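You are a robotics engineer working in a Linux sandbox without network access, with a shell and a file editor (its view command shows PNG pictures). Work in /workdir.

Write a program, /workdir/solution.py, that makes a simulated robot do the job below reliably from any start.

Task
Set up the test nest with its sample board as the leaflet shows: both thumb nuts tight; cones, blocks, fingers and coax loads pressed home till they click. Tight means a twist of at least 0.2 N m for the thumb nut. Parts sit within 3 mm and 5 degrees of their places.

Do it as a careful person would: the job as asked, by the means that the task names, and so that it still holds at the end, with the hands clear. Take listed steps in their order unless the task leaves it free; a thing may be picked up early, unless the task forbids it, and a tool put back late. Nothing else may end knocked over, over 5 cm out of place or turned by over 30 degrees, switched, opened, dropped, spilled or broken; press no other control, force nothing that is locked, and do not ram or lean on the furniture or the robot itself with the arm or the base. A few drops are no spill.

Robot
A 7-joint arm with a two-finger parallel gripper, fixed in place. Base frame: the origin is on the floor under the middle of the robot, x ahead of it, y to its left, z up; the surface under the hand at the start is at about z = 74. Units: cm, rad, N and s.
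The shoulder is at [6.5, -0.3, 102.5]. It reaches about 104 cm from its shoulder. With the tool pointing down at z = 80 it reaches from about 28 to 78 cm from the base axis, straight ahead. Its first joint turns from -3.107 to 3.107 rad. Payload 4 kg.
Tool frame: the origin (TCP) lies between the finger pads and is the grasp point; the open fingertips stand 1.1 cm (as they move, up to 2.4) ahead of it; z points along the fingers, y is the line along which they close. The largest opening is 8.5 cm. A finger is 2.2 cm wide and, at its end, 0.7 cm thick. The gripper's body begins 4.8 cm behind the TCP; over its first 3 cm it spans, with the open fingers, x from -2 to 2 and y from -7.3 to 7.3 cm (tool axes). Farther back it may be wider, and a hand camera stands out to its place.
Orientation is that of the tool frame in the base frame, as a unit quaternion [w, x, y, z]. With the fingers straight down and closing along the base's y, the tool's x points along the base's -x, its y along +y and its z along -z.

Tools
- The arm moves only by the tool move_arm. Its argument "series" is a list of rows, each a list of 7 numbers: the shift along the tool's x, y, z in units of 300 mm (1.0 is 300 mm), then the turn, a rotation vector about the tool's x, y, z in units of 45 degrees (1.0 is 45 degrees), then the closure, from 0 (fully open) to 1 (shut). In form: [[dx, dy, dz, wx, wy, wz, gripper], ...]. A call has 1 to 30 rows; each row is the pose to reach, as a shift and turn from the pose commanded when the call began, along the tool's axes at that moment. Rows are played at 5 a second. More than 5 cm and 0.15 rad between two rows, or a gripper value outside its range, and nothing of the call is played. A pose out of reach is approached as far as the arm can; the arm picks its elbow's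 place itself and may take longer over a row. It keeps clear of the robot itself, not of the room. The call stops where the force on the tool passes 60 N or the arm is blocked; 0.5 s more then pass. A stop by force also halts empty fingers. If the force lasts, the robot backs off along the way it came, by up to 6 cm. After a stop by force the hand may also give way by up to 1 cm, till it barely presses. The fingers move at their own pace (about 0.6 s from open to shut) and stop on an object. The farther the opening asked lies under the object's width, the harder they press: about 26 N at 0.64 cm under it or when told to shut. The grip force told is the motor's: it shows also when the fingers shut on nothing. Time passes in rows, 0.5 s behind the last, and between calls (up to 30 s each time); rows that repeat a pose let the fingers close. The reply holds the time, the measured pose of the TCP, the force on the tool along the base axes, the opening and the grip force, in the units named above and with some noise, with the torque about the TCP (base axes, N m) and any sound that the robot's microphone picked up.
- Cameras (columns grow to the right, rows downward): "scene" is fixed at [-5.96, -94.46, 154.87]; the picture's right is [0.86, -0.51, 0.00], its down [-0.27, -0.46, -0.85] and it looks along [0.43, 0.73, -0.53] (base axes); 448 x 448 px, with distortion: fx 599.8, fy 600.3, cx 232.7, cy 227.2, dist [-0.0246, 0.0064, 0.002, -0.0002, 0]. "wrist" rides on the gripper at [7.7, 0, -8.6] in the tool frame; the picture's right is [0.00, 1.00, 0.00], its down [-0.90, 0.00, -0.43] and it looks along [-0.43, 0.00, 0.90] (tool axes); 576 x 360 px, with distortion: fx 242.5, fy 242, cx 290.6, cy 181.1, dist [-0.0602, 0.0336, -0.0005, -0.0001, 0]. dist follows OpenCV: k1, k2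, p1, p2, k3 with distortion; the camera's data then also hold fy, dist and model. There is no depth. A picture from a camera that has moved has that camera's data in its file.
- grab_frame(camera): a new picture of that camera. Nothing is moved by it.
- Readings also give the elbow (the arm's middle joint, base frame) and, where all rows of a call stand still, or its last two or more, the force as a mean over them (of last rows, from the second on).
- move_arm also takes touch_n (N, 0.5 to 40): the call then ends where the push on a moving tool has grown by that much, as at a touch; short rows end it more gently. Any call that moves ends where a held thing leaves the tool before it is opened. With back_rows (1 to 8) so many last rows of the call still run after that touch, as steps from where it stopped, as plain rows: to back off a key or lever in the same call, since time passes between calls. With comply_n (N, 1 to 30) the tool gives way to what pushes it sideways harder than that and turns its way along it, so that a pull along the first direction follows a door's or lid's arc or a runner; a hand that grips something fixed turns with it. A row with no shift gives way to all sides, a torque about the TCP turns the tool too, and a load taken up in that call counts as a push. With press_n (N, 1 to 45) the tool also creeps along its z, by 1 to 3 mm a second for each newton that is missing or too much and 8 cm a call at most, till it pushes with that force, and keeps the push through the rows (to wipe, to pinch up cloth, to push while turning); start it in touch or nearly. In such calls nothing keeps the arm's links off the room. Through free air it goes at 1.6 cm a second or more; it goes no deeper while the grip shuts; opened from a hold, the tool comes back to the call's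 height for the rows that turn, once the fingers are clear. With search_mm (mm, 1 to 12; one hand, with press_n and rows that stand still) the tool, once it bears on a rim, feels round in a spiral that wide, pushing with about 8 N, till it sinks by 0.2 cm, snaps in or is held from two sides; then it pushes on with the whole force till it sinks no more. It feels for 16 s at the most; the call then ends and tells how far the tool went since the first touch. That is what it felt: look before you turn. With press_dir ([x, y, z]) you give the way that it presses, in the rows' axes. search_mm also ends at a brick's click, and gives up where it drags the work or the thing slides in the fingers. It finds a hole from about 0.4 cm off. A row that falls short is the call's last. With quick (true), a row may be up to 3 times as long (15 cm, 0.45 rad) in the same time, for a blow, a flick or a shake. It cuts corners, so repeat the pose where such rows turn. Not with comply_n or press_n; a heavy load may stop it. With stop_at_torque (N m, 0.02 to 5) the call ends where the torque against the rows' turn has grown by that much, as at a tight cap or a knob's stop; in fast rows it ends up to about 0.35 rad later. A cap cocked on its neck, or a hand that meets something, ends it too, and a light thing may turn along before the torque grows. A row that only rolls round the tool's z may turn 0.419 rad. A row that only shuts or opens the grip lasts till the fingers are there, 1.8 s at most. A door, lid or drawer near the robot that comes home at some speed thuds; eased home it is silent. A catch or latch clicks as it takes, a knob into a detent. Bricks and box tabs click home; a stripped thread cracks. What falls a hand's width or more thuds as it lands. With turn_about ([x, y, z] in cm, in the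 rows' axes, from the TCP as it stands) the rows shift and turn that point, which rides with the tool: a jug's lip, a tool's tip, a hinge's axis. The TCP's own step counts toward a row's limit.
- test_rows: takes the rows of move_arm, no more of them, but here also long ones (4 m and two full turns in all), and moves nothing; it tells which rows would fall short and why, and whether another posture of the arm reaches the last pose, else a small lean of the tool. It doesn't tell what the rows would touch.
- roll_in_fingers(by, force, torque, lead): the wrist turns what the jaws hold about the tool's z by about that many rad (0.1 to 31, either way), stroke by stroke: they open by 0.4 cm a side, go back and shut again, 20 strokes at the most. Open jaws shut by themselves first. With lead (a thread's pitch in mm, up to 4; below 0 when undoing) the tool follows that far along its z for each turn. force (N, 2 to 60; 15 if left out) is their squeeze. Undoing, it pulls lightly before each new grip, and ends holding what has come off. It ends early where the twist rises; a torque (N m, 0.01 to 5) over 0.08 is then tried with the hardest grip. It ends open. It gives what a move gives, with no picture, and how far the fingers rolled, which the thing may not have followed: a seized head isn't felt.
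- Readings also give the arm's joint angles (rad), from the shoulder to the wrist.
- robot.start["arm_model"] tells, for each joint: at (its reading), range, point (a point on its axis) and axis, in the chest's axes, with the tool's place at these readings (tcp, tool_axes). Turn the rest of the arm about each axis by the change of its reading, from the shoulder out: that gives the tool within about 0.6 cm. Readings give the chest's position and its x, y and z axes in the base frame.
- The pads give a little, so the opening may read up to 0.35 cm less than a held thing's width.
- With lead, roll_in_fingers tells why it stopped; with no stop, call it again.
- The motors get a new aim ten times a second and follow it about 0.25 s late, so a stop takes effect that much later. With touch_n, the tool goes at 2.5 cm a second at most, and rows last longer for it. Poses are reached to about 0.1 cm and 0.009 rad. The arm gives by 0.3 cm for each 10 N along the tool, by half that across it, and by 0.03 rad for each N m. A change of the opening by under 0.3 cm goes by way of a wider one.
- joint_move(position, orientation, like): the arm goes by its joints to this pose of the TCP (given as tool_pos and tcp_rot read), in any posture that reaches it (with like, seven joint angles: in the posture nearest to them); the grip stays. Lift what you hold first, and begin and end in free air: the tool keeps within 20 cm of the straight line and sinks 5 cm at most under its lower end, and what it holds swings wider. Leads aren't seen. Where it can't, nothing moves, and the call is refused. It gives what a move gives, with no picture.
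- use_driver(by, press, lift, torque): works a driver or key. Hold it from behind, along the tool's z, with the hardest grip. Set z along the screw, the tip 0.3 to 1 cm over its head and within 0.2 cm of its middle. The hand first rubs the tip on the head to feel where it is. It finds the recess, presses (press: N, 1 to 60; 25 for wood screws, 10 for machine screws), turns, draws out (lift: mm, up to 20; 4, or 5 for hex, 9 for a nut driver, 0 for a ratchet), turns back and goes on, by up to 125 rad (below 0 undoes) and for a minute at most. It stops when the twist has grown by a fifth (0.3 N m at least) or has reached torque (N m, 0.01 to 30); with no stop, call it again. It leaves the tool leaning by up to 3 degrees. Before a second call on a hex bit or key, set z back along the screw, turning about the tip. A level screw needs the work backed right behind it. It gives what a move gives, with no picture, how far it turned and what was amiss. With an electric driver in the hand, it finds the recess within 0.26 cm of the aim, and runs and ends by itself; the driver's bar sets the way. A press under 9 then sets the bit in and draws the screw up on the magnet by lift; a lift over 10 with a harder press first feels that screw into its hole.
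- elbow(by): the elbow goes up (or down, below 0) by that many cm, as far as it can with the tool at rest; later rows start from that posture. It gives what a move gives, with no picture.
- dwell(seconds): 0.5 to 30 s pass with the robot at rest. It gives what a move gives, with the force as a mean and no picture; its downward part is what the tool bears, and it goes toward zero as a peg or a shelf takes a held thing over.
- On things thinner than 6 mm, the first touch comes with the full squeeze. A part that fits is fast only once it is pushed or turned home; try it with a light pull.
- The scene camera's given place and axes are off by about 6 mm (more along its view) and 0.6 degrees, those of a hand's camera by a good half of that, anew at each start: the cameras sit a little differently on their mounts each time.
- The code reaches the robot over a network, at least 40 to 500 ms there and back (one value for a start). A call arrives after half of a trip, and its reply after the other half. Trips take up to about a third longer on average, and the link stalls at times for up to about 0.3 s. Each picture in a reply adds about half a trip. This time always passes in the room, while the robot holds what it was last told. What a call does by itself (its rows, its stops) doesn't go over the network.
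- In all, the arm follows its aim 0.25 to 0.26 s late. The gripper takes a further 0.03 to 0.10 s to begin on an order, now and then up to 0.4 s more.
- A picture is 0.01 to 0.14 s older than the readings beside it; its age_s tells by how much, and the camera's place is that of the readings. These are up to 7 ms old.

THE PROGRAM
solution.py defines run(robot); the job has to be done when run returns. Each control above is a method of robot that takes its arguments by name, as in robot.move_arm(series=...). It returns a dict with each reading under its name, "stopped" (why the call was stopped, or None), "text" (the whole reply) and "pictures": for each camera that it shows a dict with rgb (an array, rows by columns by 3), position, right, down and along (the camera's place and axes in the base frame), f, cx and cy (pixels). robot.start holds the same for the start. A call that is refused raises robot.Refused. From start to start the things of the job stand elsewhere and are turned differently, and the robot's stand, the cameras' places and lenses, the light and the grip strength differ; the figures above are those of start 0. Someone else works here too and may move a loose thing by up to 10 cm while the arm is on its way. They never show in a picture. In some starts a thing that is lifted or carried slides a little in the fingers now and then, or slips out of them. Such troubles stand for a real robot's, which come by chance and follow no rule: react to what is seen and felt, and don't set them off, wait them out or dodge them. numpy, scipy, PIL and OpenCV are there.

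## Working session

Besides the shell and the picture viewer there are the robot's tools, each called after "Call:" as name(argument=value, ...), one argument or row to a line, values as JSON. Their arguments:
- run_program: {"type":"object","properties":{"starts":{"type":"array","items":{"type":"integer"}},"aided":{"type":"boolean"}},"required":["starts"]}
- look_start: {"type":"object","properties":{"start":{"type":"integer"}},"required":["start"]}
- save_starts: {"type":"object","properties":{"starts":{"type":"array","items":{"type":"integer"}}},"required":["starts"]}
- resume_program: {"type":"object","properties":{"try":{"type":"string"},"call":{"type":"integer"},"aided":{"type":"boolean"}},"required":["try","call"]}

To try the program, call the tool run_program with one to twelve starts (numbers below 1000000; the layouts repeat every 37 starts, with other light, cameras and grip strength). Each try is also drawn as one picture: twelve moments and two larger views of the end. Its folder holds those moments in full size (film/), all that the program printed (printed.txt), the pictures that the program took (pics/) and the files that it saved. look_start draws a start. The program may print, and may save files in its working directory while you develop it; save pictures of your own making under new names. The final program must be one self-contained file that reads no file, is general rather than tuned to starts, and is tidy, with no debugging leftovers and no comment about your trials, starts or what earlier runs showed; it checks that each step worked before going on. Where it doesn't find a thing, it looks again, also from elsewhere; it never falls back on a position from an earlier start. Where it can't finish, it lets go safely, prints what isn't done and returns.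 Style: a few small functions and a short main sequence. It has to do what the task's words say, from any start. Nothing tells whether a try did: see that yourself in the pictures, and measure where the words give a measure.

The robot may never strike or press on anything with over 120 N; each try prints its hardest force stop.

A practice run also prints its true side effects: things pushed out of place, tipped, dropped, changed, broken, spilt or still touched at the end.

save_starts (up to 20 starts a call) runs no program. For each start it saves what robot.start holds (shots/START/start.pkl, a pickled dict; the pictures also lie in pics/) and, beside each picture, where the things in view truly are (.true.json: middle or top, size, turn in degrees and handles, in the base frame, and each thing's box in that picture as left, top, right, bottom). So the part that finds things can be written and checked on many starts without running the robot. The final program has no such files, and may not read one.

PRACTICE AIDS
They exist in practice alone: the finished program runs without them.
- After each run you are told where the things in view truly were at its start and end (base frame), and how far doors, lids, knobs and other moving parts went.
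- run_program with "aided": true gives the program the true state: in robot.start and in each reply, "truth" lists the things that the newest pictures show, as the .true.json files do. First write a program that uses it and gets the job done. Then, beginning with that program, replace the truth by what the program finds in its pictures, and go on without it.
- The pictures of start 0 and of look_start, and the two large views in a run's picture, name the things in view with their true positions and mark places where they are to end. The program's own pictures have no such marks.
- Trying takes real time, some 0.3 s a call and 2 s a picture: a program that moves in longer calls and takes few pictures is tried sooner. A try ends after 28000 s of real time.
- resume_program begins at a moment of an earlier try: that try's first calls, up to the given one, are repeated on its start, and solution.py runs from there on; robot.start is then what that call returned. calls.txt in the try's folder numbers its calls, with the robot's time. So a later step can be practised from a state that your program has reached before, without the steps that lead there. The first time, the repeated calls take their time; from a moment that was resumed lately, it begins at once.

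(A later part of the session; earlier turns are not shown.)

```bash
cd /workdir && cat src/10_geometry.py src/20_models.py src/30_view.py
```

```text
"""Sets up the test nest as its leaflet shows. Lengths are in cm, angles in rad, forces in N."""
import copy
import itertools
from dataclasses import dataclass, replace

import cv2
import numpy as np
from scipy.spatial import cKDTree
from scipy.spatial.transform import Rotation

cv2.setNumThreads(1)
X, Y, Z = np.eye(3)
HALF, FULL = np.pi, 2 * np.pi
BENCH = 74.0


# ---------------------------------------------------------------- poses (4 x 4 matrices)

def shift(*by):
    T = np.eye(4)
    T[:3, 3] = np.hstack(by)
    return T


def turn(rotvec, about=(0, 0, 0)):
    T = np.eye(4)
    T[:3, :3] = cv2.Rodrigues(np.asarray(rotvec, float))[0]
    T[:3, 3] = about - T[:3, :3] @ about
    return T


def backed(T, by):
    return T @ shift(0, 0, -by)


def lifted(T, by):
    return shift(0, 0, by) @ T


def inv(T):
    return np.linalg.inv(T)


def carry(T, points):
    return np.asarray(points) @ T[:3, :3].T + T[:3, 3]


def rotvec(T):
    return Rotation.from_matrix(T[:3, :3]).as_rotvec()


def norm(v):
    return np.sqrt(np.einsum('...i,...i', v, v))


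def unit(v):
    return v / np.maximum(norm(v), 1e-9)[..., None]


def wrap(angle):
    return (angle + np.pi) % (2 * np.pi) - np.pi


def heading(v):
    return np.arctan2(v[1], v[0])


def apart(A, B):
    """Distance and angle between two poses."""
    return norm(A[:3, 3] - B[:3, 3]), norm(rotvec(inv(A) @ B))


def between(A, B, share):
    T = A @ turn(share * rotvec(inv(A) @ B))
    T[:3, 3] = A[:3, 3] + share * (B[:3, 3] - A[:3, 3])
    return T


def spread(lo, hi, step):
    return np.linspace(lo, hi, max(2, int(np.ceil(abs(hi - lo) / step)) + 1))


def circle(x, y, z, r, step):
    """Points on a level circle, and their outward directions."""
    a = np.linspace(0, 2 * np.pi, max(14, int(2 * np.pi * r / step)), endpoint=False)
    out = np.column_stack([np.cos(a), np.sin(a), 0 * a])
    return np.array([x, y, z]) + r * out, out


# ---------------------------------------------------------------- shapes

class Shape:
    """A body of boxes (x0, x1, y0, y1, z0, z1) and upright rods (x, y, z0, z1, r0, r1).

    Rings (x, y, z, r) are the rims of holes and screws that show from above.
    """

    def __init__(self, boxes=(), rods=(), rings=(), step=0.25):
        self.boxes = np.array(boxes, float).reshape(-1, 3, 2)
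        self.rods = np.array(rods, float).reshape(-1, 6)
        self.rings, self.step = rings, step
        self.skin = self._skin(2 * step)
        self.middle = (self.skin.min(0) + self.skin.max(0)) / 2
        self.radius = norm(self.skin - self.middle).max()
        self.creases = [np.vstack(column) for column in zip(*self._creases())]

    def _skin(self, step):
        points = []
        for box in self.boxes:
            grid = np.stack(np.meshgrid(*[spread(*side, step) for side in box]), -1).reshape(-1, 3)
            points.append(grid[np.isclose(grid[:, :, None], box).any((1, 2))])
        for x, y, z0, z1, r0, r1 in self.rods:
            points += [circle(x, y, z, np.interp(z, (z0, z1), (r0, r1)), step)[0] for z in spread(z0, z1, step)]
        return np.vstack(points)

    def _creases(self):
        """Yields edge points with their direction and the normals of the two faces that meet there."""
        for box, k, i, j in itertools.product(self.boxes, range(3), (0, 1), (0, 1)):
            a, b = (k + 1) % 3, (k + 2) % 3
            along = spread(*box[k], self.step)
            points = np.zeros((len(along) - 1, 3))
            points[:, k], points[:, a], points[:, b] = (along[1:] + along[:-1]) / 2, box[a, i], box[b, j]
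            axes = np.eye(3)[:, None] + 0 * points
            yield points, axes[k], (2 * i - 1) * axes[a], (2 * j - 1) * axes[b]
        for x, y, z0, z1, r0, r1 in self.rods:
            for z, r, face, joined in ((z0, r0, -Z, (3, 5)), (z1, r1, Z, (2, 4))):
                if not any(np.allclose(rod[[0, 1, *joined]], (x, y, z, r)) for rod in self.rods):
                    points, out = circle(x, y, z, r, self.step)
                    yield points, np.cross(Z, out), out, face + 0 * out
        for ring in self.rings:
            points, out = circle(*ring, self.step / 2)
            yield points, np.cross(Z, out), Z + 0 * out, Z + 0 * out

    def edges(self, eye):
        """The points and directions of the edges that face an eye."""
        points, along, first, second = self.creases
        seen = (((eye - points) * first).sum(1) > 0) | (((eye - points) * second).sum(1) > 0)
        points, along = [points[seen]], [along[seen]]
        for x, y, z0, z1, r0, r1 in self.rods:
            to_eye = eye - (x, y, z0)
            cosine = (r0 + (r1 - r0) * to_eye[2] / (z1 - z0)) / max(norm(to_eye[:2]), 1e-6)
            for side in (-1, 1) if abs(cosine) < 1 else ():
                angle = heading(to_eye) + side * np.arccos(cosine)
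                out = np.array([np.cos(angle), np.sin(angle), 0])
                a, b = (x, y, z0) + r0 * out, (x, y, z1) + r1 * out
                share = spread(0, 1, self.step / (z1 - z0))
                points.append(a + (share[1:] + share[:-1])[:, None] / 2 * (b - a))
                along.append(unit(b - a) + 0 * points[-1])
        return np.vstack(points), np.vstack(along)

    def distance(self, points):
        """How far points lie from the body; below 0 inside it."""
        nearest = np.full(len(points), np.inf)
        for box in self.boxes:
            over = np.abs(points - box.mean(1)) - (box[:, 1] - box[:, 0]) / 2
            nearest = np.minimum(nearest, norm(np.maximum(over, 0)) + np.minimum(over.max(1), 0))
        for x, y, z0, z1, r0, r1 in self.rods:
            side = np.hypot(points[:, 0] - x, points[:, 1] - y) - np.interp(points[:, 2], (z0, z1), (r0, r1))
            end = np.maximum(z0 - points[:, 2], points[:, 2] - z1)
            outside = np.hypot(np.maximum(side, 0), np.maximum(end, 0))
            nearest = np.minimum(nearest, outside + np.minimum(np.maximum(side, end), 0))
        return nearest

    def hides(self, points, eye):
        """Which points the body hides from an eye."""
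        rays = eye - points
        rays = np.where(np.abs(rays) < 1e-9, 1e-9, rays)
        hidden = np.zeros(len(points), bool)
        start = 0.06 / norm(rays)
        for box in self.boxes:
            a, b = (box[:, 0] + 0.01 - points) / rays, (box[:, 1] - 0.01 - points) / rays
            hidden |= np.maximum(np.minimum(a, b).max(1), start) < np.minimum(np.maximum(a, b).min(1), 1)
        for x, y, z0, z1, r0, r1 in self.rods:
            a, b = (z0 + 0.01 - points[:, 2]) / rays[:, 2], (z1 - 0.01 - points[:, 2]) / rays[:, 2]
            lo, hi = np.maximum(np.minimum(a, b), start), np.minimum(np.maximum(a, b), 1)
            closest = np.clip((((x, y) - points[:, :2]) * rays[:, :2]).sum(1) / (rays[:, :2] ** 2).sum(1), lo, hi)
            at = points + closest[:, None] * rays
            hidden |= (lo < hi) & (norm(at[:, :2] - (x, y)) < np.interp(at[:, 2], (z0, z1), (r0, r1)) - 0.03)
        return hidden


def box(half_x, half_y, z0, z1, x=0.0, y=0.0):
    return x - half_x, x + half_x, y - half_y, y + half_y, z0, z1


def rod(r, z0, z1, x=0.0, y=0.0, to=None):
    return x, y, z0, z1, r, r if to is None else to


def corners(x, y):
    return [(-x, y), (x, y), (-x, -y), (x, -y)]


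# ---------------------------------------------------------------- the things of the job

DECK, BOARD_SEAT, PLATE_SEAT, PLATE_TOP, POST_TOP = 3.4, 6.1, 8.4, 9.2, 10.7
CONE_HOLES, FINGER_HOLES = corners(6.4, 2.0), corners(4.4, 1.3)
POSTS, JACKS = [(-10.5, 0), (10.5, 0)], [(-3.0, -5.0), (3.0, -5.0)]
POCKETS = {'yellow': -3.75, 'red': -1.25, 'blue': 1.25, 'green': 3.75}
THREAD_PITCH_MM, NUT_TORQUE = 1.25, 0.35
CONE_STANDS = [(x, -2.5) for x in (-7.5, -2.5, 2.5, 7.5)]

BASE = Shape([box(13, 6.5, 0, DECK), box(4.95, 1.7, DECK, DECK + 0.6)],
             [part for at in POSTS for part in (rod(0.5, DECK, 9.1, *at), rod(0.4, 9.1, POST_TOP, *at))]
             + [part for at in JACKS for part in (rod(0.5, DECK, 3.65, *at), rod(0.25, 3.65, 4.6, *at))],
             [(*at, DECK, 0.3) for at in CONE_HOLES] + [(*at, DECK, 0.36) for at in corners(11.53, 5.02)], 0.3)
HOLDER = Shape([box(9.7, 4.5, 0.3, 3.4), box(11.5, 4.5, 0, 0.3)],
               rings=[(x, -y, 3.4, 0.3) for x, y in CONE_STANDS], step=0.3)
TRAY = Shape([box(7.5, 9.5, 0, 0.3), box(0.4, 8.5, 0.3, 1.6, -5), box(0.4, 8.5, 0.3, 1.6, 5)],
             rings=[(*at, 0.3, 0.3) for at in corners(6.93, 8.93)], step=0.3)
LEAFLET = Shape([(-21.2, 21.2, 0, 0.3, 0, 30.4)], step=0.5)
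LEAFLET_LEAN = turn(np.radians(-30) * X)
CONE = Shape(rods=[rod(0.28, -1, 0), rod(0.7, 0, 2.7), rod(0.27, 2.7, 3.1), rod(0.27, 3.1, 3.8, to=0.09)], step=0.15)
BLOCK = Shape([box(0.9, 1.4, 0, 2.12)], step=0.15)
BLOCK_PINS = np.array([(*at, 2.25) for at in corners(0.4, 0.3) + corners(0.4, 0.9)])
BOARD = Shape([box(7.5, 2.9, 0, 0.16), box(1.6, 1.6, 0.16, 0.72, -1.4), box(0.9, 0.6, 0.16, 1.13, 2.1, -1.9),
               box(0.8, 0.8, 0.16, 0.3, 2.0, 0.9)], rings=[(*at, 0.16, 0.33) for at in CONE_HOLES])
SLEEVE = Shape(rods=[rod(1.09, 0, 5)], rings=[(0, 0, 5, 0.54)], step=0.15)
PLATE = Shape([box(12.23, 2.51, 0, 0.8)],
              rings=[(*at, 0.8, 0.29) for at in FINGER_HOLES] + [(*at, 0.8, 0.52) for at in POSTS])
NUT = Shape(rods=[rod(0.8, 0, 0.55), rod(1.38, 0.55, 1.5)], rings=[(0, 0, 1.5, 0.43)], step=0.15)
FINGER = Shape(rods=[rod(0.11, -2.9, -1.9, to=0.29), rod(0.29, -1.9, 0), rod(0.69, 0, 1.37)], step=0.15)
LOAD = Shape(rods=[rod(0.72, 0, 1.05), rod(0.6, 1.05, 2.03), rod(0.62, 2.03, 2.33)], step=0.15)
TOPS = {CONE: (0, 0, 3.8), BLOCK: (0, 0, 2.6), BOARD: (-1.4, 0, 0.72), PLATE: (0, 0, 0.8), NUT: (0, 0, 1.5),
        FINGER: (0, 0, 1.37), LOAD: (0, 0, 2.33)}


# ---------------------------------------------------------------- pictures and edge fitting

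# Bounds of log(red / green), log(blue / green) and brightness, with the light set by the bench's green.
PAINTS = {'any': (-9, 9, -9, 9, -1, 999), 'bench': (-0.48, -0.22, -0.25, -0.06, 70, 999),
          'red': (0.45, 9, -0.5, 0.3, 40, 999), 'blue': (-1.5, 0.0, 0.2, 9, 40, 999),
          'green': (-9, -0.56, -1.5, -0.33, 50, 999), 'yellow': (-0.15, 0.35, -9, -0.8, 60, 999),
          'amber': (-0.08, 0.45, -0.85, -0.24, 80, 999), 'brass': (-0.1, 0.4, -1.1, -0.08, 90, 999),
          'black': (-0.3, 0.2, -0.2, 0.2, -1, 75), 'white': (-0.12, 0.12, -0.2, 0.08, 150, 999),
          'olive': (-0.06, 0.16, -0.26, -0.075, 50, 190), 'grey': (-0.12, 0.08, -0.075, 0.1, 35, 175),
          'resist': (-0.9, -0.1, -0.6, -0.2, 45, 190)}


def paint_bits(rgb):
    """One bit for each paint that a pixel may have."""
    rgb = cv2.GaussianBlur(rgb.astype(np.float32), (3, 3), 0.6)
    r, g, b = np.moveaxis(rgb, 2, 0)
    bench = rgb[(r > 0.58 * g) & (r < 0.85 * g) & (b > 0.74 * g) & (b < 0.98 * g) & (g > 60)][::7]
    rgb *= (126, 180, 153) / np.median(bench, 0) if len(bench) > 300 else 1
    logs = np.log(rgb + 10)
    traits = np.dstack([logs[..., 0] - logs[..., 1], logs[..., 2] - logs[..., 1], rgb.max(2)])
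    return sum((cv2.inRange(traits, bounds[::2], bounds[1::2]) > 0).astype(np.uint16) << k
               for k, bounds in enumerate(PAINTS.values()))


def has_paint(bits, paint):
    return bits >> list(PAINTS).index(paint) & 1


def camera_pose(picture):
    T = shift(picture['position'])
    T[:3, :3] = Rotation.from_matrix(np.column_stack([picture[k] for k in ('right', 'down', 'along')])).as_matrix()
    return T


class View:
    """A picture, and the pose of its camera: the tool's pose and the camera's mount on it."""

    def __init__(self, picture, tool, mount=np.eye(4)):
        self.rgb, self.tool, self.pose = picture['rgb'], tool, tool @ mount
        self.lens = np.array([[picture['f'], 0, picture['cx']],
                              [0, picture.get('fy', picture['f']), picture['cy']], [0, 0, 1]])
        self.dist = np.array(picture.get('dist', np.zeros(5)), float)
        self.clear = np.pad(np.ones(np.subtract(self.rgb.shape[:2], 6), np.uint8), 3)
        self.tones = np.sqrt(self.rgb.astype(np.float32) + 10) * 24  # shows steps in the dark as well as in the light
        self.paints = paint_bits(self.rgb)

    def without(self, bodies, margin=1):
        """The same view with some bodies, each given by its points, blanked out."""
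        view = copy.copy(self)
        view.clear = self.clear.copy()
        for points in bodies:
            points = points[(points - self.eye) @ self.pose[:3, 2] > 1]
            if len(points):
                hull = cv2.convexHull(self.project(points).round().astype(np.int32))
                cv2.polylines(cv2.fillConvexPoly(view.clear, hull, 0), [hull], True, 0, margin)
        return view

    @property
    def eye(self):
        return self.pose[:3, 3]

    def project(self, points):
        local = (np.asarray(points) - self.eye) @ self.pose[:3, :3]
        x, y = np.clip(local[..., :2] / np.maximum(local[..., 2:], 1e-3), -3, 3).T
        k1, k2, p1, p2, k3 = self.dist
        r2 = np.minimum(x * x + y * y, 3)
        gain = 1 + r2 * (k1 + r2 * (k2 + r2 * k3))
        bent = np.array([x * gain + 2 * p1 * x * y + p2 * (r2 + 2 * x * x),
                         y * gain + 2 * p2 * x * y + p1 * (r2 + 2 * y * y)]).T
        return bent * self.lens.diagonal()[:2] + self.lens[:2, 2]

    def rays(self, pixels):
        flat = cv2.undistortPoints(np.asarray(pixels, float).reshape(-1, 1, 2), self.lens, self.dist)[:, 0]
        return unit(np.column_stack([flat, np.ones(len(flat))])) @ self.pose[:3, :3].T

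    def on_level(self, pixels, z):
        rays = self.rays(pixels)
        return self.eye + rays * (z - self.eye[2]) / np.minimum(rays[:, 2:], -1e-3)

    def at(self, image, points):
        """An image's values where the points show; 0 beyond its border."""
        u, v = np.clip(self.project(points).round(), 0, np.subtract(image.shape[1::-1], 1)).astype(int).T
        return image[v, u]

    def shows(self, points, screens=()):
        """Which points are in the picture and hidden by none of the screens (shapes with their poses)."""
        seen = self.at(self.clear, points) > 0
        for shape, T in screens:
            rays = unit(points[seen] - self.eye)
            middle = carry(T, shape.middle) - self.eye
            if seen.any() and norm(np.cross(rays, middle)).min() < shape.radius:
                seen[seen] = ~shape.hides(carry(inv(T), points[seen]), carry(inv(T), self.eye))
        return seen

    def sample(self, image, pixels):
        pixels = pixels.astype(np.float32)
        return cv2.remap(image, pixels[..., 0], pixels[..., 1], cv2.INTER_LINEAR, borderMode=cv2.BORDER_REPLICATE)


def visible_edges(view, shape, T, screens=()):
    points, along = shape.edges(carry(inv(T), view.eye))
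    seen = view.shows(carry(T, points), [(shape, T), *screens])
    return points[seen], along[seen]


def edge_offsets(view, points, along, reach):
    """For each edge point: the offset (px) to the picture's nearest edge, its strength, and px per cm."""
    pixels = view.project(points)
    tangent = unit(view.project(points + 0.01 * along) - pixels)
    normal = tangent[:, ::-1] * (1, -1)
    steps = np.arange(-reach - 1.5, reach + 1.6, 0.5)
    line = pixels[:, None] + steps[:, None] * normal[:, None]
    profile = sum(view.sample(view.tones, line + k * tangent[:, None]) for k in (-0.8, 0, 0.8)) / 3
    slope, steps = norm(profile[:, 4:] - profile[:, :-4]), steps[3:-3]
    before, here, after = slope[:, :-2], slope[:, 1:-1], slope[:, 2:]
    merit = np.where((here >= before) & (here > after), np.sqrt(here) * np.exp(-0.7 * (steps / reach) ** 2), 0)
    best = np.arange(len(points)), merit.argmax(1)
    bend = np.minimum(before[best] - 2 * here[best] + after[best], -1e-6)
    offset = steps[best[1]] + 0.5 * np.clip((before[best] - after[best]) / (2 * bend), -0.5, 0.5)
    strength = np.where(merit[best] > 0, np.clip((here[best] - 5) / 20, 0, 1), 0)
    gain = np.column_stack([((view.project(points + 0.01 * axis) - pixels) * normal).sum(1) for axis in np.eye(3)])
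    return offset, strength, gain / 0.01


def edge_rows(view, edges, T, reach, centre):
    """Offsets, weights and their derivatives for a shift and a turn about a centre, in the base frame."""
    points = carry(T, edges[0])
    offset, strength, gain = edge_offsets(view, points, edges[1] @ T[:3, :3].T, reach)
    return offset, strength, np.hstack([gain, np.cross(points - centre, gain)])


def robust_step(offset, strength, rows, reach, stiffness, drift):
    """The least-squares step that meets most edges, held back by a prior."""
    step = np.zeros(rows.shape[1])
    for scale in (0.6 * reach, 0.35 * reach, 0.25 * reach, 0.2 * reach):
        weight = strength / (1 + ((offset - rows @ step) / max(scale, 0.35)) ** 2) ** 2
        step = np.linalg.solve((rows.T * weight) @ rows + np.diag(stiffness),
                               rows.T @ (weight * offset) - stiffness * drift)
    return step


def fit(shape, T, views, slack, screens=(), reaches=(6, 4, 2.5, 1.5), axes=np.eye(3)):
    """Lays a shape's edges on those in the pictures; returns its pose and the share of edges that were met.

    slack tells how far the pose may be off: shifts and turns along the given axes.
    """
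    stiffness, drift = 1 / np.maximum(slack, 1e-5) ** 2, np.zeros(6)
    basis = np.kron(np.eye(2), axes)
    for reach in (*reaches, None):
        centre = carry(T, shape.middle)
        seen = [(view, visible_edges(view, shape, T, screens)) for view in views]
        rows = [edge_rows(view, edges, T, reach or 1.5, centre) for view, edges in seen if len(edges[0]) > 5]
        if not rows:
            return T, 0.0
        offset, strength, rows = (np.concatenate(column) for column in zip(*rows))
        if reach is None:
            return T, float(np.mean(strength * np.exp(-(offset / 0.8) ** 2)))
        step = robust_step(offset, strength, rows @ basis, reach, stiffness, drift)
        drift += step
        step = basis @ step
        T = shift(step[:3]) @ turn(step[3:], centre) @ T


def calibrate(things, views, mount, reaches=(6, 4, 2.5, 1.5, 1.5)):
    """Finds how the hand camera sits on its mount, from level things seen in many views."""
    level = [0, 1, 5]
    stiffness = np.r_[1 / np.repeat([0.5, 0.02], 3) ** 2, np.ones(3 * len(things))]
    for reach in reaches:
        stack = []
        for view, (k, thing) in itertools.product(views, enumerate(things)):
            edges = visible_edges(view, thing.shape, thing.pose, [(o.shape, o.pose) for o in things if o is not thing])
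            if len(edges[0]) > 30:
                offset, strength, own = edge_rows(view, edges, thing.pose, reach, thing.at)
                about_eye = own[:, 3:] + np.cross(thing.at - view.eye, own[:, :3])
                rows = np.zeros((len(offset), len(stiffness)))
                rows[:, :6] = -np.hstack([own[:, :3] @ view.pose[:3, :3], about_eye @ view.pose[:3, :3]])
                rows[:, 6 + 3 * k:9 + 3 * k] = own[:, level]
                stack.append((offset, strength, rows))
        offset, strength, rows = (np.concatenate(column) for column in zip(*stack))
        step = robust_step(offset, strength, rows, reach, stiffness, 0 * stiffness)
        mount = mount @ shift(step[:3]) @ turn(step[3:6])
        for view in views:
            view.pose = view.tool @ mount
        for thing, (x, y, yaw) in zip(things, step[6:].reshape(-1, 3)):
            thing.pose = shift(x, y, 0) @ turn(yaw * Z, thing.at) @ thing.pose
    return mount
```

```bash
cd /workdir && cat src/40_kinematics.py src/50_finding.py src/60_arm.py
```

```text
# ---------------------------------------------------------------- the arm's reach and the hand's shape

SHOULDER = np.array([6.0, 0.0, 102.5])
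UPPER_ARM, FOREARM, HAND_LENGTH = 42.1, 31.45, 30.95
JOINT_ROOM = np.array([[-2.6, 2.6], [-0.6, 1.9], [-1, 1], [0.22, 2.47], [-1.9, 1.9], [0.13, 1.92], [-2.75, 2.75]])
DOWN = turn(np.pi * X)
FULL_OPENING = 8.54


def joints_for(T, spare=0.0):
    """The joint angles that reach a pose with the elbow up, or None; spare is how far they may leave their room."""
    wrist = T[:3, 3] - HAND_LENGTH * T[:3, 2] - SHOULDER
    span = norm(wrist)
    cosine = (span ** 2 - UPPER_ARM ** 2 - FOREARM ** 2) / (2 * UPPER_ARM * FOREARM)
    if abs(cosine) > 1:
        return None
    swing, bend = heading(wrist), np.arccos(cosine)
    lean = np.arccos(wrist[2] / span) - np.arctan2(FOREARM * np.sin(bend), UPPER_ARM + FOREARM * cosine)
    M = (turn(swing * Z) @ turn((lean + bend) * Y)).T[:3, :3] @ T[:3, :3]
    twist, flex, roll = heading(M[:, 2]), np.arccos(np.clip(M[2, 2], -1, 1)), np.arctan2(-M[2, 1], M[2, 0])
    q = np.array([swing, lean, 0, bend, -twist, flex, -roll])
    return q if ((q > JOINT_ROOM[:, 0] - spare) & (q < JOINT_ROOM[:, 1] + spare)).all() else None


def pose_for(q):
    return (shift(SHOULDER) @ turn(q[0] * Z) @ turn(q[1] * Y) @ shift(UPPER_ARM * Z) @ turn(q[3] * Y)
            @ shift(FOREARM * Z) @ turn(-q[4] * Z) @ turn(q[5] * Y) @ turn((np.pi - q[6]) * Z) @ shift(HAND_LENGTH * Z))


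def fingertip(opening):
    """How far the fingertips stand ahead of the TCP."""
    return np.interp(opening, (0, 1.3, 2.1, 3.4, 4.5, 5.55, 6.8, 7.7, 8.54),
                     (2.39, 2.45, 2.43, 2.33, 2.18, 1.99, 1.68, 1.41, 1.1))


def hand_boxes(opening, margin=0.0):
    """The hand as boxes in the tool frame; the margin is added to all but the fingers."""
    half, tip = opening / 2, fingertip(opening)
    finger = np.array([(-1.1, 1.1, half, half + 0.75, tip - 3.8, tip),
                       (-0.8, 0.8, half + 0.7, half + 1.35, tip - 4.2, tip - 0.6),
                       (-1.45, 1.45, half - 0.1, half + 1.7, tip - 5.3, tip - 3.7),
                       (-1.45, 1.45, half, half + 3.3, tip - 6.5, tip - 4.4)])
    body = np.array([(-2, 2, -max(half + 4, 5.5), max(half + 4, 5.5), -7.0, tip - 5.8),
                     (-2, 2, -7.4, 7.4, -10, -6.5), (-3.9, 3.9, -3.9, 3.9, -21, -10.2),
                     (-5.5, -3, -2.5, 2.5, -12.4, -8.6), (3, 7.9, -4.7, 4.7, -17.2, -14.1),
                     (6.4, 9.9, -1.4, 1.4, -12, -8.6), (3, 7, -1, 1, -13.3, -10.6), (-5, 5, -5, 5, -36, -21)])
    body += margin * np.tile([-1, 1], 3)
    return np.vstack([finger, finger[:, [0, 1, 3, 2, 4, 5]] * (1, 1, -1, -1, 1, 1), body]).reshape(-1, 3, 2)


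# ---------------------------------------------------------------- finding things

@dataclass(eq=False)
class Kind:
    """A sort of thing. It looks the same after a turn by its period about its z (0: after any turn).

    A patch is a paint, its weight, the weight against it on the rim round the patch, and the patch's shape.
    A rest is a pose in which the thing is laid out, and the level over the bench that bears it.
    """
    name: str
    count: int
    shape: Shape
    patches: list
    rests: list
    period: float = 0.0

    @property
    def small(self):
        return self.shape.radius < 3


@dataclass(eq=False)
class Thing:
    kind: Kind
    pose: np.ndarray
    score: float = 0.0
    askew: bool = False
    done: bool = False

    @property
    def shape(self):
        return self.kind.shape

    @property
    def at(self):
        return carry(self.pose, self.shape.middle)

    @property
    def skin(self):
        return carry(self.pose, self.shape.skin)

    def distance(self, points):
        return self.shape.distance(carry(inv(self.pose), points))


def slab(*boxes):
    return Shape(boxes)


def resting(shape, attitude):
    return lifted(attitude, -carry(attitude, shape.skin)[:, 2].min())


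UPRIGHT, SIDEWAYS, ON_SIDE, UPSIDE_DOWN = np.eye(4), turn(HALF / 2 * Z), turn(HALF / 2 * Y), turn(HALF * X)
ON_END = ON_SIDE @ SIDEWAYS
ON_BENCH, ON_RAILS, IN_HOLDER = (UPRIGHT, 0), (UPRIGHT, 1.6), (UPRIGHT, 3.4)
KINDS = {kind.name: kind for kind in [
    Kind('leaflet', 1, LEAFLET, [('white', 1, 0, slab(box(21, 0, 0.3, 0.9))),
                                 ('bench', 1, 0, slab(box(21, 0.7, -0.5, -0.5, y=-1.3))),
                                 ('bench', 1, 0, slab(*[box(0.6, 0, 0, 1.5, x) for x in (-23, 23)]))],
         [(LEAFLET_LEAN, 0)], FULL),
    Kind('base', 1, BASE, [('olive', 1, 0.8, slab(box(13, 6.5, DECK, DECK)))], [ON_BENCH], FULL),
    Kind('plate', 1, PLATE, [('amber', 1, 0.8, PLATE)], [ON_RAILS, ON_BENCH], HALF),
    Kind('holder', 1, HOLDER, [('grey', 1, 0.8, slab(box(10.8, 4.5, 2, 2)))], [ON_BENCH], HALF),
    Kind('board', 1, BOARD, [('resist', 1, 0.8, slab(BOARD.boxes[0])), ('white', 0.6, 0.8, slab(*BOARD.boxes[1:3]))],
         [ON_BENCH, ON_RAILS], FULL),
    Kind('tray', 1, TRAY, [('grey', 1, 0.8, slab(box(7.5, 9.5, 0.3, 0.3)))], [ON_BENCH], HALF),
    *[Kind(paint + ' block', 1, BLOCK, [(paint, 1, 0.8, BLOCK)], [ON_BENCH], HALF) for paint in POCKETS],
    Kind('cone', 4, CONE, [('white', 1, 0.8, CONE)], [IN_HOLDER]),
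    Kind('sleeve', 2, SLEEVE, [('black', 1, 0.8, SLEEVE)], [ON_BENCH]),
    Kind('nut', 2, NUT, [('brass', 1, 0.8, NUT)], [ON_BENCH]),
    Kind('finger', 4, FINGER, [('amber', 1, 0.8, FINGER)], [(resting(FINGER, ON_SIDE), 0), IN_HOLDER]),
    Kind('load', 2, LOAD, [('blue', 1, 0.8, Shape(rods=[rod(0.25, 2.05, 2.33), rod(0.55, 2.05, 2.33)]))], [ON_BENCH])]}
RESTING, ASKEW = np.array([1, 1, 0, 0, 0, 0.2]), np.array([1, 1, 1, 0.2, 0.2, 0.2])
IN_FINGERS = np.array([0.3, 0.05, 0.3, 0.01, 0.1, 0.01])
SEEN, SEEN_WELL, SEEN_CLEARLY = 0.4, 0.55, 0.65
WIDE_REACHES = (12, 9, 6, 4, 2.5, 1.5)


class Chart:
    """A top view of the bench within an outline, put together from several pictures."""

    def __init__(self, views, outline, cell):
        self.views, self.cell, self.levels, self.shares = views, cell, {}, {}
        lo, hi = outline.min(0) - 4, outline.max(0) + 4
        self.cells = np.stack(np.meshgrid(*map(np.arange, lo, hi, (cell, cell)), BENCH), -1)[:, :, 0]
        corners = ((outline - lo) / cell).round().astype(np.int32)
        self.inside = cv2.fillConvexPoly(np.zeros(self.cells.shape[:2], np.uint8), corners, 1)

    def share(self, paint, height):
        """The share of the pictures that show a paint at a height over the bench."""
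        height = round(height * 1.5) / 1.5
        if height not in self.levels:
            self.levels[height] = [self._read(view, height) for view in self.views]
        if (paint, height) not in self.shares:
            painted, seen = np.zeros((2, *self.inside.shape), np.float32)
            for window, bits, weight in self.levels[height]:
                painted[window] += weight * has_paint(bits, paint)
                seen[window] += weight * has_paint(bits, 'any')
            self.shares[paint, height] = painted / np.maximum(seen, 0.02)
        return self.shares[paint, height]

    def _read(self, view, height):
        away = (self.cells[..., :2] - view.eye[:2]) / (view.eye[2] - BENCH)
        window = np.ix_(np.abs(away[:, 0, 1]) < 1.5, np.abs(away[0, :, 0]) < 1.5)
        weight = (1 + (away[window] ** 2).sum(2)) ** -2
        bits = view.at(view.paints * view.clear, self.cells[window].reshape(-1, 3) + height * Z)
        return window, bits.reshape(weight.shape), weight.astype(np.float32)

    def response(self, kind, rest):
        """How well the paints at each cell suit a thing that rests there in a given way."""
        total = 0
        for paint, weight, against, shape in kind.patches:
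            points = carry(rest, shape.skin)
            half = int(np.abs(points[:, :2]).max() / self.cell) + 5
            patch = np.zeros((2 * half + 1,) * 2, np.float32)
            patch[tuple((points[:, 1::-1] / self.cell).round().astype(int).T + half)] = 1
            patch = cv2.morphologyEx(patch, cv2.MORPH_CLOSE, np.ones((3, 3)))
            rim = cv2.dilate(patch, np.ones((5, 5))) - patch
            kernel = patch / patch.sum() - against * rim / rim.sum()
            total = total + weight * cv2.filter2D(self.share(paint, points[:, 2].mean()), -1, kernel)
        return self.inside * total / sum(patch[1] for patch in kind.patches)

    def guesses(self, kind, rest):
        """Poses that a thing resting in a given way may have, each with its merit."""
        span = kind.period if abs(rest[2, 2]) > 0.5 else FULL
        rest = shift(*-carry(rest, kind.patches[0][3].middle)[:2], 0) @ rest
        best, best_yaw = np.zeros((2, *self.inside.shape), np.float32)
        for yaw in np.linspace(0, span, max(1, int(span * (3 + 0.5 * kind.shape.radius))), endpoint=False):
            response = self.response(kind, turn(yaw * Z) @ rest)
            best_yaw[response > best] = yaw
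            best = np.maximum(best, response)
        peaks = (best == cv2.dilate(best, np.ones((7, 7)))) & (best > 0.15)
        return [(best[cell], shift(self.cells[cell]) @ turn(best_yaw[cell] * Z) @ rest)
                for cell in zip(*np.nonzero(peaks))]


def bench_outline(views):
    chart = Chart(views, SHOULDER[:2] + 100 * np.array([[-1, -1], [1, -1], [1, 1], [-1, 1]]), 1.0)
    green = cv2.morphologyEx((chart.share('bench', 0) > 0.6).astype(np.uint8), cv2.MORPH_OPEN, np.ones((4, 4)))
    return cv2.convexHull(chart.cells[green > 0][:, :2].astype(np.float32))[:, 0].astype(float)


def screens_near(point, things, reach=12):
    return [(thing.shape, thing.pose) for thing in things if norm(thing.at - point) < thing.shape.radius + reach]


def tilted_poses(shape, T):
    """The pose, and the pose with each side in turn propped up."""
    points = carry(T, shape.skin)
    long = np.linalg.svd(points[:, :2] - points[:, :2].mean(0), full_matrices=False)[2][0]
    yield T
    for angle, rise in itertools.product(heading(long) + np.arange(4) * HALF / 2, (1.9, 3.8)):
        way = np.array([np.cos(angle), np.sin(angle), 0])
        tilt = turn(np.arcsin(min(rise / max(np.ptp(points @ way), 4), 0.85)) * np.cross(way, Z), points.mean(0))
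        yield lifted(tilt @ T, max(0, BENCH - carry(tilt, points)[:, 2].min()))


def refit(kind, starts, views, slack, screens):
    """The best fit from some poses; where that is poor, edges are sought farther off."""
    best = max((Thing(kind, *fit(kind.shape, start, views, slack, screens)) for start in starts), key=merit)
    if best.score < SEEN_WELL:
        best = max(best, Thing(kind, *fit(kind.shape, best.pose, views, slack, screens, WIDE_REACHES)), key=merit)
    return best


def painted(thing, views, screens):
    """The share of a thing that shows with its paint, in the two pictures that show most of that."""
    paint, _, _, patch = thing.kind.patches[0]
    points = carry(thing.pose, core(patch))
    shares = [np.mean(has_paint(view.at(view.paints, points), paint) & view.shows(points, screens)) for view in views]
    return np.mean(sorted(shares)[-2:])


def pins_showing(T, views):
    """Above 0 where the pictures show a block's pins as its pose has them, below 0 where they show a bare face."""
    total = 0
    for view in views:
        pins = BLOCK_PINS[view.shows(carry(T, BLOCK_PINS), [(BLOCK, T)])]
        if len(pins) > 3:
            left, pin, right = view.sample(view.tones, np.array([view.project(carry(T, pins + y * Y)) for y in (-0.3, 0, 0.3)]))
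            total += min(np.median(norm(pin - (left + right) / 2)) - 7.5, 20)
    return total


def settle(kind, T, views, others, askew=False):
    """Fits a thing near a guessed pose, level or askew; its score counts its edges and its paint."""
    at = carry(T, kind.patches[0][3].middle)
    screens = screens_near(at, others)
    views = sorted(views, key=lambda view: norm(view.eye - at) + 99 * (not view.shows(at[None])[0]))[:5]
    turns = 1 if not kind.period and abs(T[2, 2]) > 0.5 else 8 if kind.shape.radius < 2.1 else 2
    thing = refit(kind, [turn(FULL * k / turns * Z, at) @ T for k in range(turns)], views, RESTING, screens)
    if askew:
        thing = replace(refit(kind, tilted_poses(kind.shape, thing.pose), views, ASKEW, screens), askew=True)
        height = thing.skin[:, 2].min() - BENCH
        thing.score *= height > -0.3 and min([height] + [other.distance(thing.skin).min() for other in others]) < 0.6
    if kind.shape is BLOCK:
        thing.pose = max(thing.pose, thing.pose @ turn(HALF * Y, BLOCK.middle), key=lambda T: pins_showing(T, views))
    thing.score *= min(1, painted(thing, views, screens) / (0.5 if kind.small else 0.3))
    return thing


def merit(thing):
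    return thing.score - 0.06 * thing.askew + 0.015 * thing.pose[2, 2]


def core(shape):
    return 0.75 * shape.skin[::2] + 0.25 * shape.middle


def taken(kind, T, others):
    """Whether a pose lies within a thing that is known already."""
    points = carry(T, core(kind.shape))
    return any(np.mean(other.distance(points) < 0.1) > 0.45 for other in others
               if norm(other.at - points[0]) < other.shape.radius + 2 * kind.shape.radius)


def floors(things):
    """The things whose level top could bear a part, each with the height of that top over the bench."""
    return [(thing, round(thing.pose[2, 3] + thing.shape.boxes[0, 2, 1] - BENCH, 1)) for thing in things
            if thing.shape in (BASE, HOLDER, TRAY, BOARD, PLATE) and not thing.askew]


def borne(point, level, things):
    """Whether there is a floor at a level under a point, or close beside it."""
    return level == 0 or any((np.abs(carry(inv(thing.pose), point)[:2]) < thing.shape.boxes[0, :2, 1] + 1).all()
                             for thing, height in floors(things) if height == level)


def attitudes(kind):
    """The ways in which a thing that has fallen may lie."""
    ways = {BLOCK: [ON_SIDE, ON_END, UPSIDE_DOWN], SLEEVE: [ON_SIDE]}.get(kind.shape, [ON_SIDE, UPSIDE_DOWN] if kind.small else [])
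    return [resting(kind.shape, way) for way in (UPRIGHT, *ways)]


def guesses_for(kind, chart, others, fallen=False, askew=False):
    """Poses that a thing may have, the likeliest first: as laid out, fallen on a floor, or askew at any height."""
    levels = np.arange(0.3, 11, 4 / 3) if askew else {0, *(height for _, height in floors(others))}
    rests = [(rest, level, level < 2) for rest, level in kind.rests]
    rests += [(rest, level, askew) for rest in attitudes(kind) for level in levels if fallen]
    guesses = [(worth, T) for rest, level, anywhere in rests for worth, T in chart.guesses(kind, lifted(rest, level))
               if anywhere or borne(carry(T, kind.shape.middle), level, others)]
    return [T for _, T in sorted(guesses, key=lambda guess: -guess[0])[:300] if not taken(kind, T, others)]


def fits_for(kind, count, guesses, views, others, askew):
    """Fits a thing at the likeliest places among some guesses, till so many are plain to see."""
    fits = []
    for _ in range(count + (2 if askew else 6)):
        sure = [thing for thing in fits if thing.score > SEEN_CLEARLY]
        guesses = [T for T in guesses if not taken(kind, T, sure)]
        if len(sure) == count or not guesses:
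            break
        places = np.array([carry(T, kind.shape.middle)[:2] for T in guesses])
        near = norm(places - places[0]) < 1.5
        rivals, guesses = (list(itertools.compress(guesses, which)) for which in (near, ~near))
        fits.append(max((settle(kind, T, views, others + sure, askew) for T in rivals[:6]), key=merit))
    return fits


def unexplained(view, kind, others):
    """A view without the known things that could be taken for a kind; what lies on the plate still shows."""
    view = view.without([other.skin for other in others if other.kind.small or other.shape is LEAFLET], 3)
    for plate in others if kind.patches[0][0] in ('yellow', 'amber', 'brass') else ():
        if plate.shape is PLATE:
            face = view.clear > view.without([plate.skin]).clear
            plain = cv2.morphologyEx(view.tones, cv2.MORPH_GRADIENT, np.ones((5, 5))).max(2) < 22
            view.paints = np.where(face & plain, 1, view.paints)
            edges = carry(plate.pose, visible_edges(view, PLATE, plate.pose)[0])
            view = view.without(edges[:, None] + [-0.05 * Z, 0.05 * Z], 4)
    return view


def search(kind, count, views, outline, others, fallen=False):
    """Looks within an outline for so many more things of a kind."""
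    views = [unexplained(view, kind, others) for view in views]
    chart = Chart(views, outline, 0.4 if kind.shape.radius < 9 else 0.6)
    fits, found = [], []
    for askew in (False, True) if fallen or kind.shape in (BOARD, FINGER) else (False,):
        if sum(thing.score > SEEN_CLEARLY for thing in fits) < count:
            fits += fits_for(kind, count, guesses_for(kind, chart, others, fallen, askew), views, others, askew)
    for thing in sorted(fits, key=merit, reverse=True):
        if len(found) < count and thing.score > SEEN and not taken(kind, thing.pose, others + found):
            found.append(thing)
    return found


# ---------------------------------------------------------------- the arm

GIVE = 0.03  # cm for each N along the tool


class Mishap(Exception):
    """A step did not go as planned."""


class Hopeless(Exception):
    """A step cannot be done."""


def steps_between(A, B, step=4.5):
    distance, angle = apart(A, B)
    count = int(max(1, np.ceil(distance / step), np.ceil(angle / 0.14)))
    return [between(A, B, k / count) for k in range(1, count + 1)]


class Arm:
    """Moves the tool by poses in the base frame, and keeps the latest readings."""

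    def __init__(self, robot):
        self.robot, self.closure, self.clicks = robot, 0.0, 0
        self.note(robot.start)
        self.aim = self.pose
        self.mount = self.told_mount = inv(self.pose) @ camera_pose(robot.start['pictures']['wrist'])

    def note(self, reply):
        w, *xyz = reply['tcp_rot']
        self.pose = shift(reply['tool_pos'])
        self.pose[:3, :3] = Rotation.from_quat([*xyz, w]).as_matrix()
        self.opening, self.force = reply['grip_width'], np.array(reply['wrist_force'])
        self.joints, self.text = np.array(reply['joint angles']), reply['text']
        self.stopped = reply['stopped'] or ('out of reach' if 'out of reach' in self.text else None)
        self.clicks += 'snap' in self.text
        trace(self)

    def play(self, poses, **options):
        """Runs through the poses; tells whether it got to the last."""
        for first in range(0, len(poses), 30):
            part = poses[first:first + 30]
            moves = [inv(self.aim) @ T for T in part]
            rows = [[*map(float, np.r_[D[:3, 3] / 30, rotvec(D) / (np.pi / 4)]), self.closure] for D in moves]
            self.note(self.robot.move_arm(series=rows, **options))
            self.aim = self.pose if self.stopped else part[-1]
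            if self.stopped:
                return False
        return True

    def line(self, T, step=4.5, **options):
        return self.play(steps_between(self.aim, T, step), **options)

    def swing(self, T, like):
        """Goes to a pose by the joints, in the posture nearest to the given one."""
        x, y, z, w = Rotation.from_matrix(T[:3, :3]).as_quat()
        self.note(self.robot.joint_move(position=T[:3, 3].tolist(), orientation=[w, x, y, z], like=like.tolist()))
        self.aim = self.pose if self.stopped else T
        return not self.stopped

    def home_in(self, T):
        """Goes to a nearby pose in free air, free of the drift that relative moves leave."""
        return self.swing(T, self.joints)

    def press(self, force, seconds, **options):
        """Creeps straight down, or up, till the tool pushes with a force."""
        start = self.aim
        if self.play([start] * round(5 * seconds), press_n=force, press_dir=(-start[2, :3]).tolist(), **options):
            self.aim = lifted(start, self.pose[2, 3] - start[2, 3] - GIVE * max(self.force[2], 0))

    def bear(self, force, way):
        """Creeps down, by about a given way at the most, till the tool meets something."""
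        lowest = self.pose[2, 3] - way
        while True:
            before = self.pose[2, 3]
            self.press(force, np.clip(0.6 + before - lowest, 1.2, 4))
            if self.stopped or self.force[2] > 0.6 * force or not lowest < self.pose[2, 3] < before - 0.1:
                return

    def lift(self, by):
        """Raises the tool unless something holds it down; tells whether it rose."""
        return self.line(lifted(self.aim, by), 0.5, touch_n=12)

    def retreat(self, by):
        """Draws the tool back along itself, as far as it can go."""
        self.line(backed(self.aim, by), 1.0)
        self.aim = self.pose

    def grip(self, opening):
        self.closure = float(np.clip(1 - opening / FULL_OPENING, 0, 1))
        self.play([self.aim] * 2)

    def look(self):
        """A picture from the hand camera, whose axes are told more finely than the tool's."""
        picture = self.robot.grab_frame(camera='wrist')['pictures']['wrist']
        tool = camera_pose(picture) @ inv(self.told_mount)
        tool[:3, 3] = self.pose[:3, 3]
        fingers = [carry(tool, box_corners(part[None] + (-0.12, 0.12))) for part in hand_boxes(self.opening)[:8]]
        return View(picture, tool, self.mount).without(fingers)
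```

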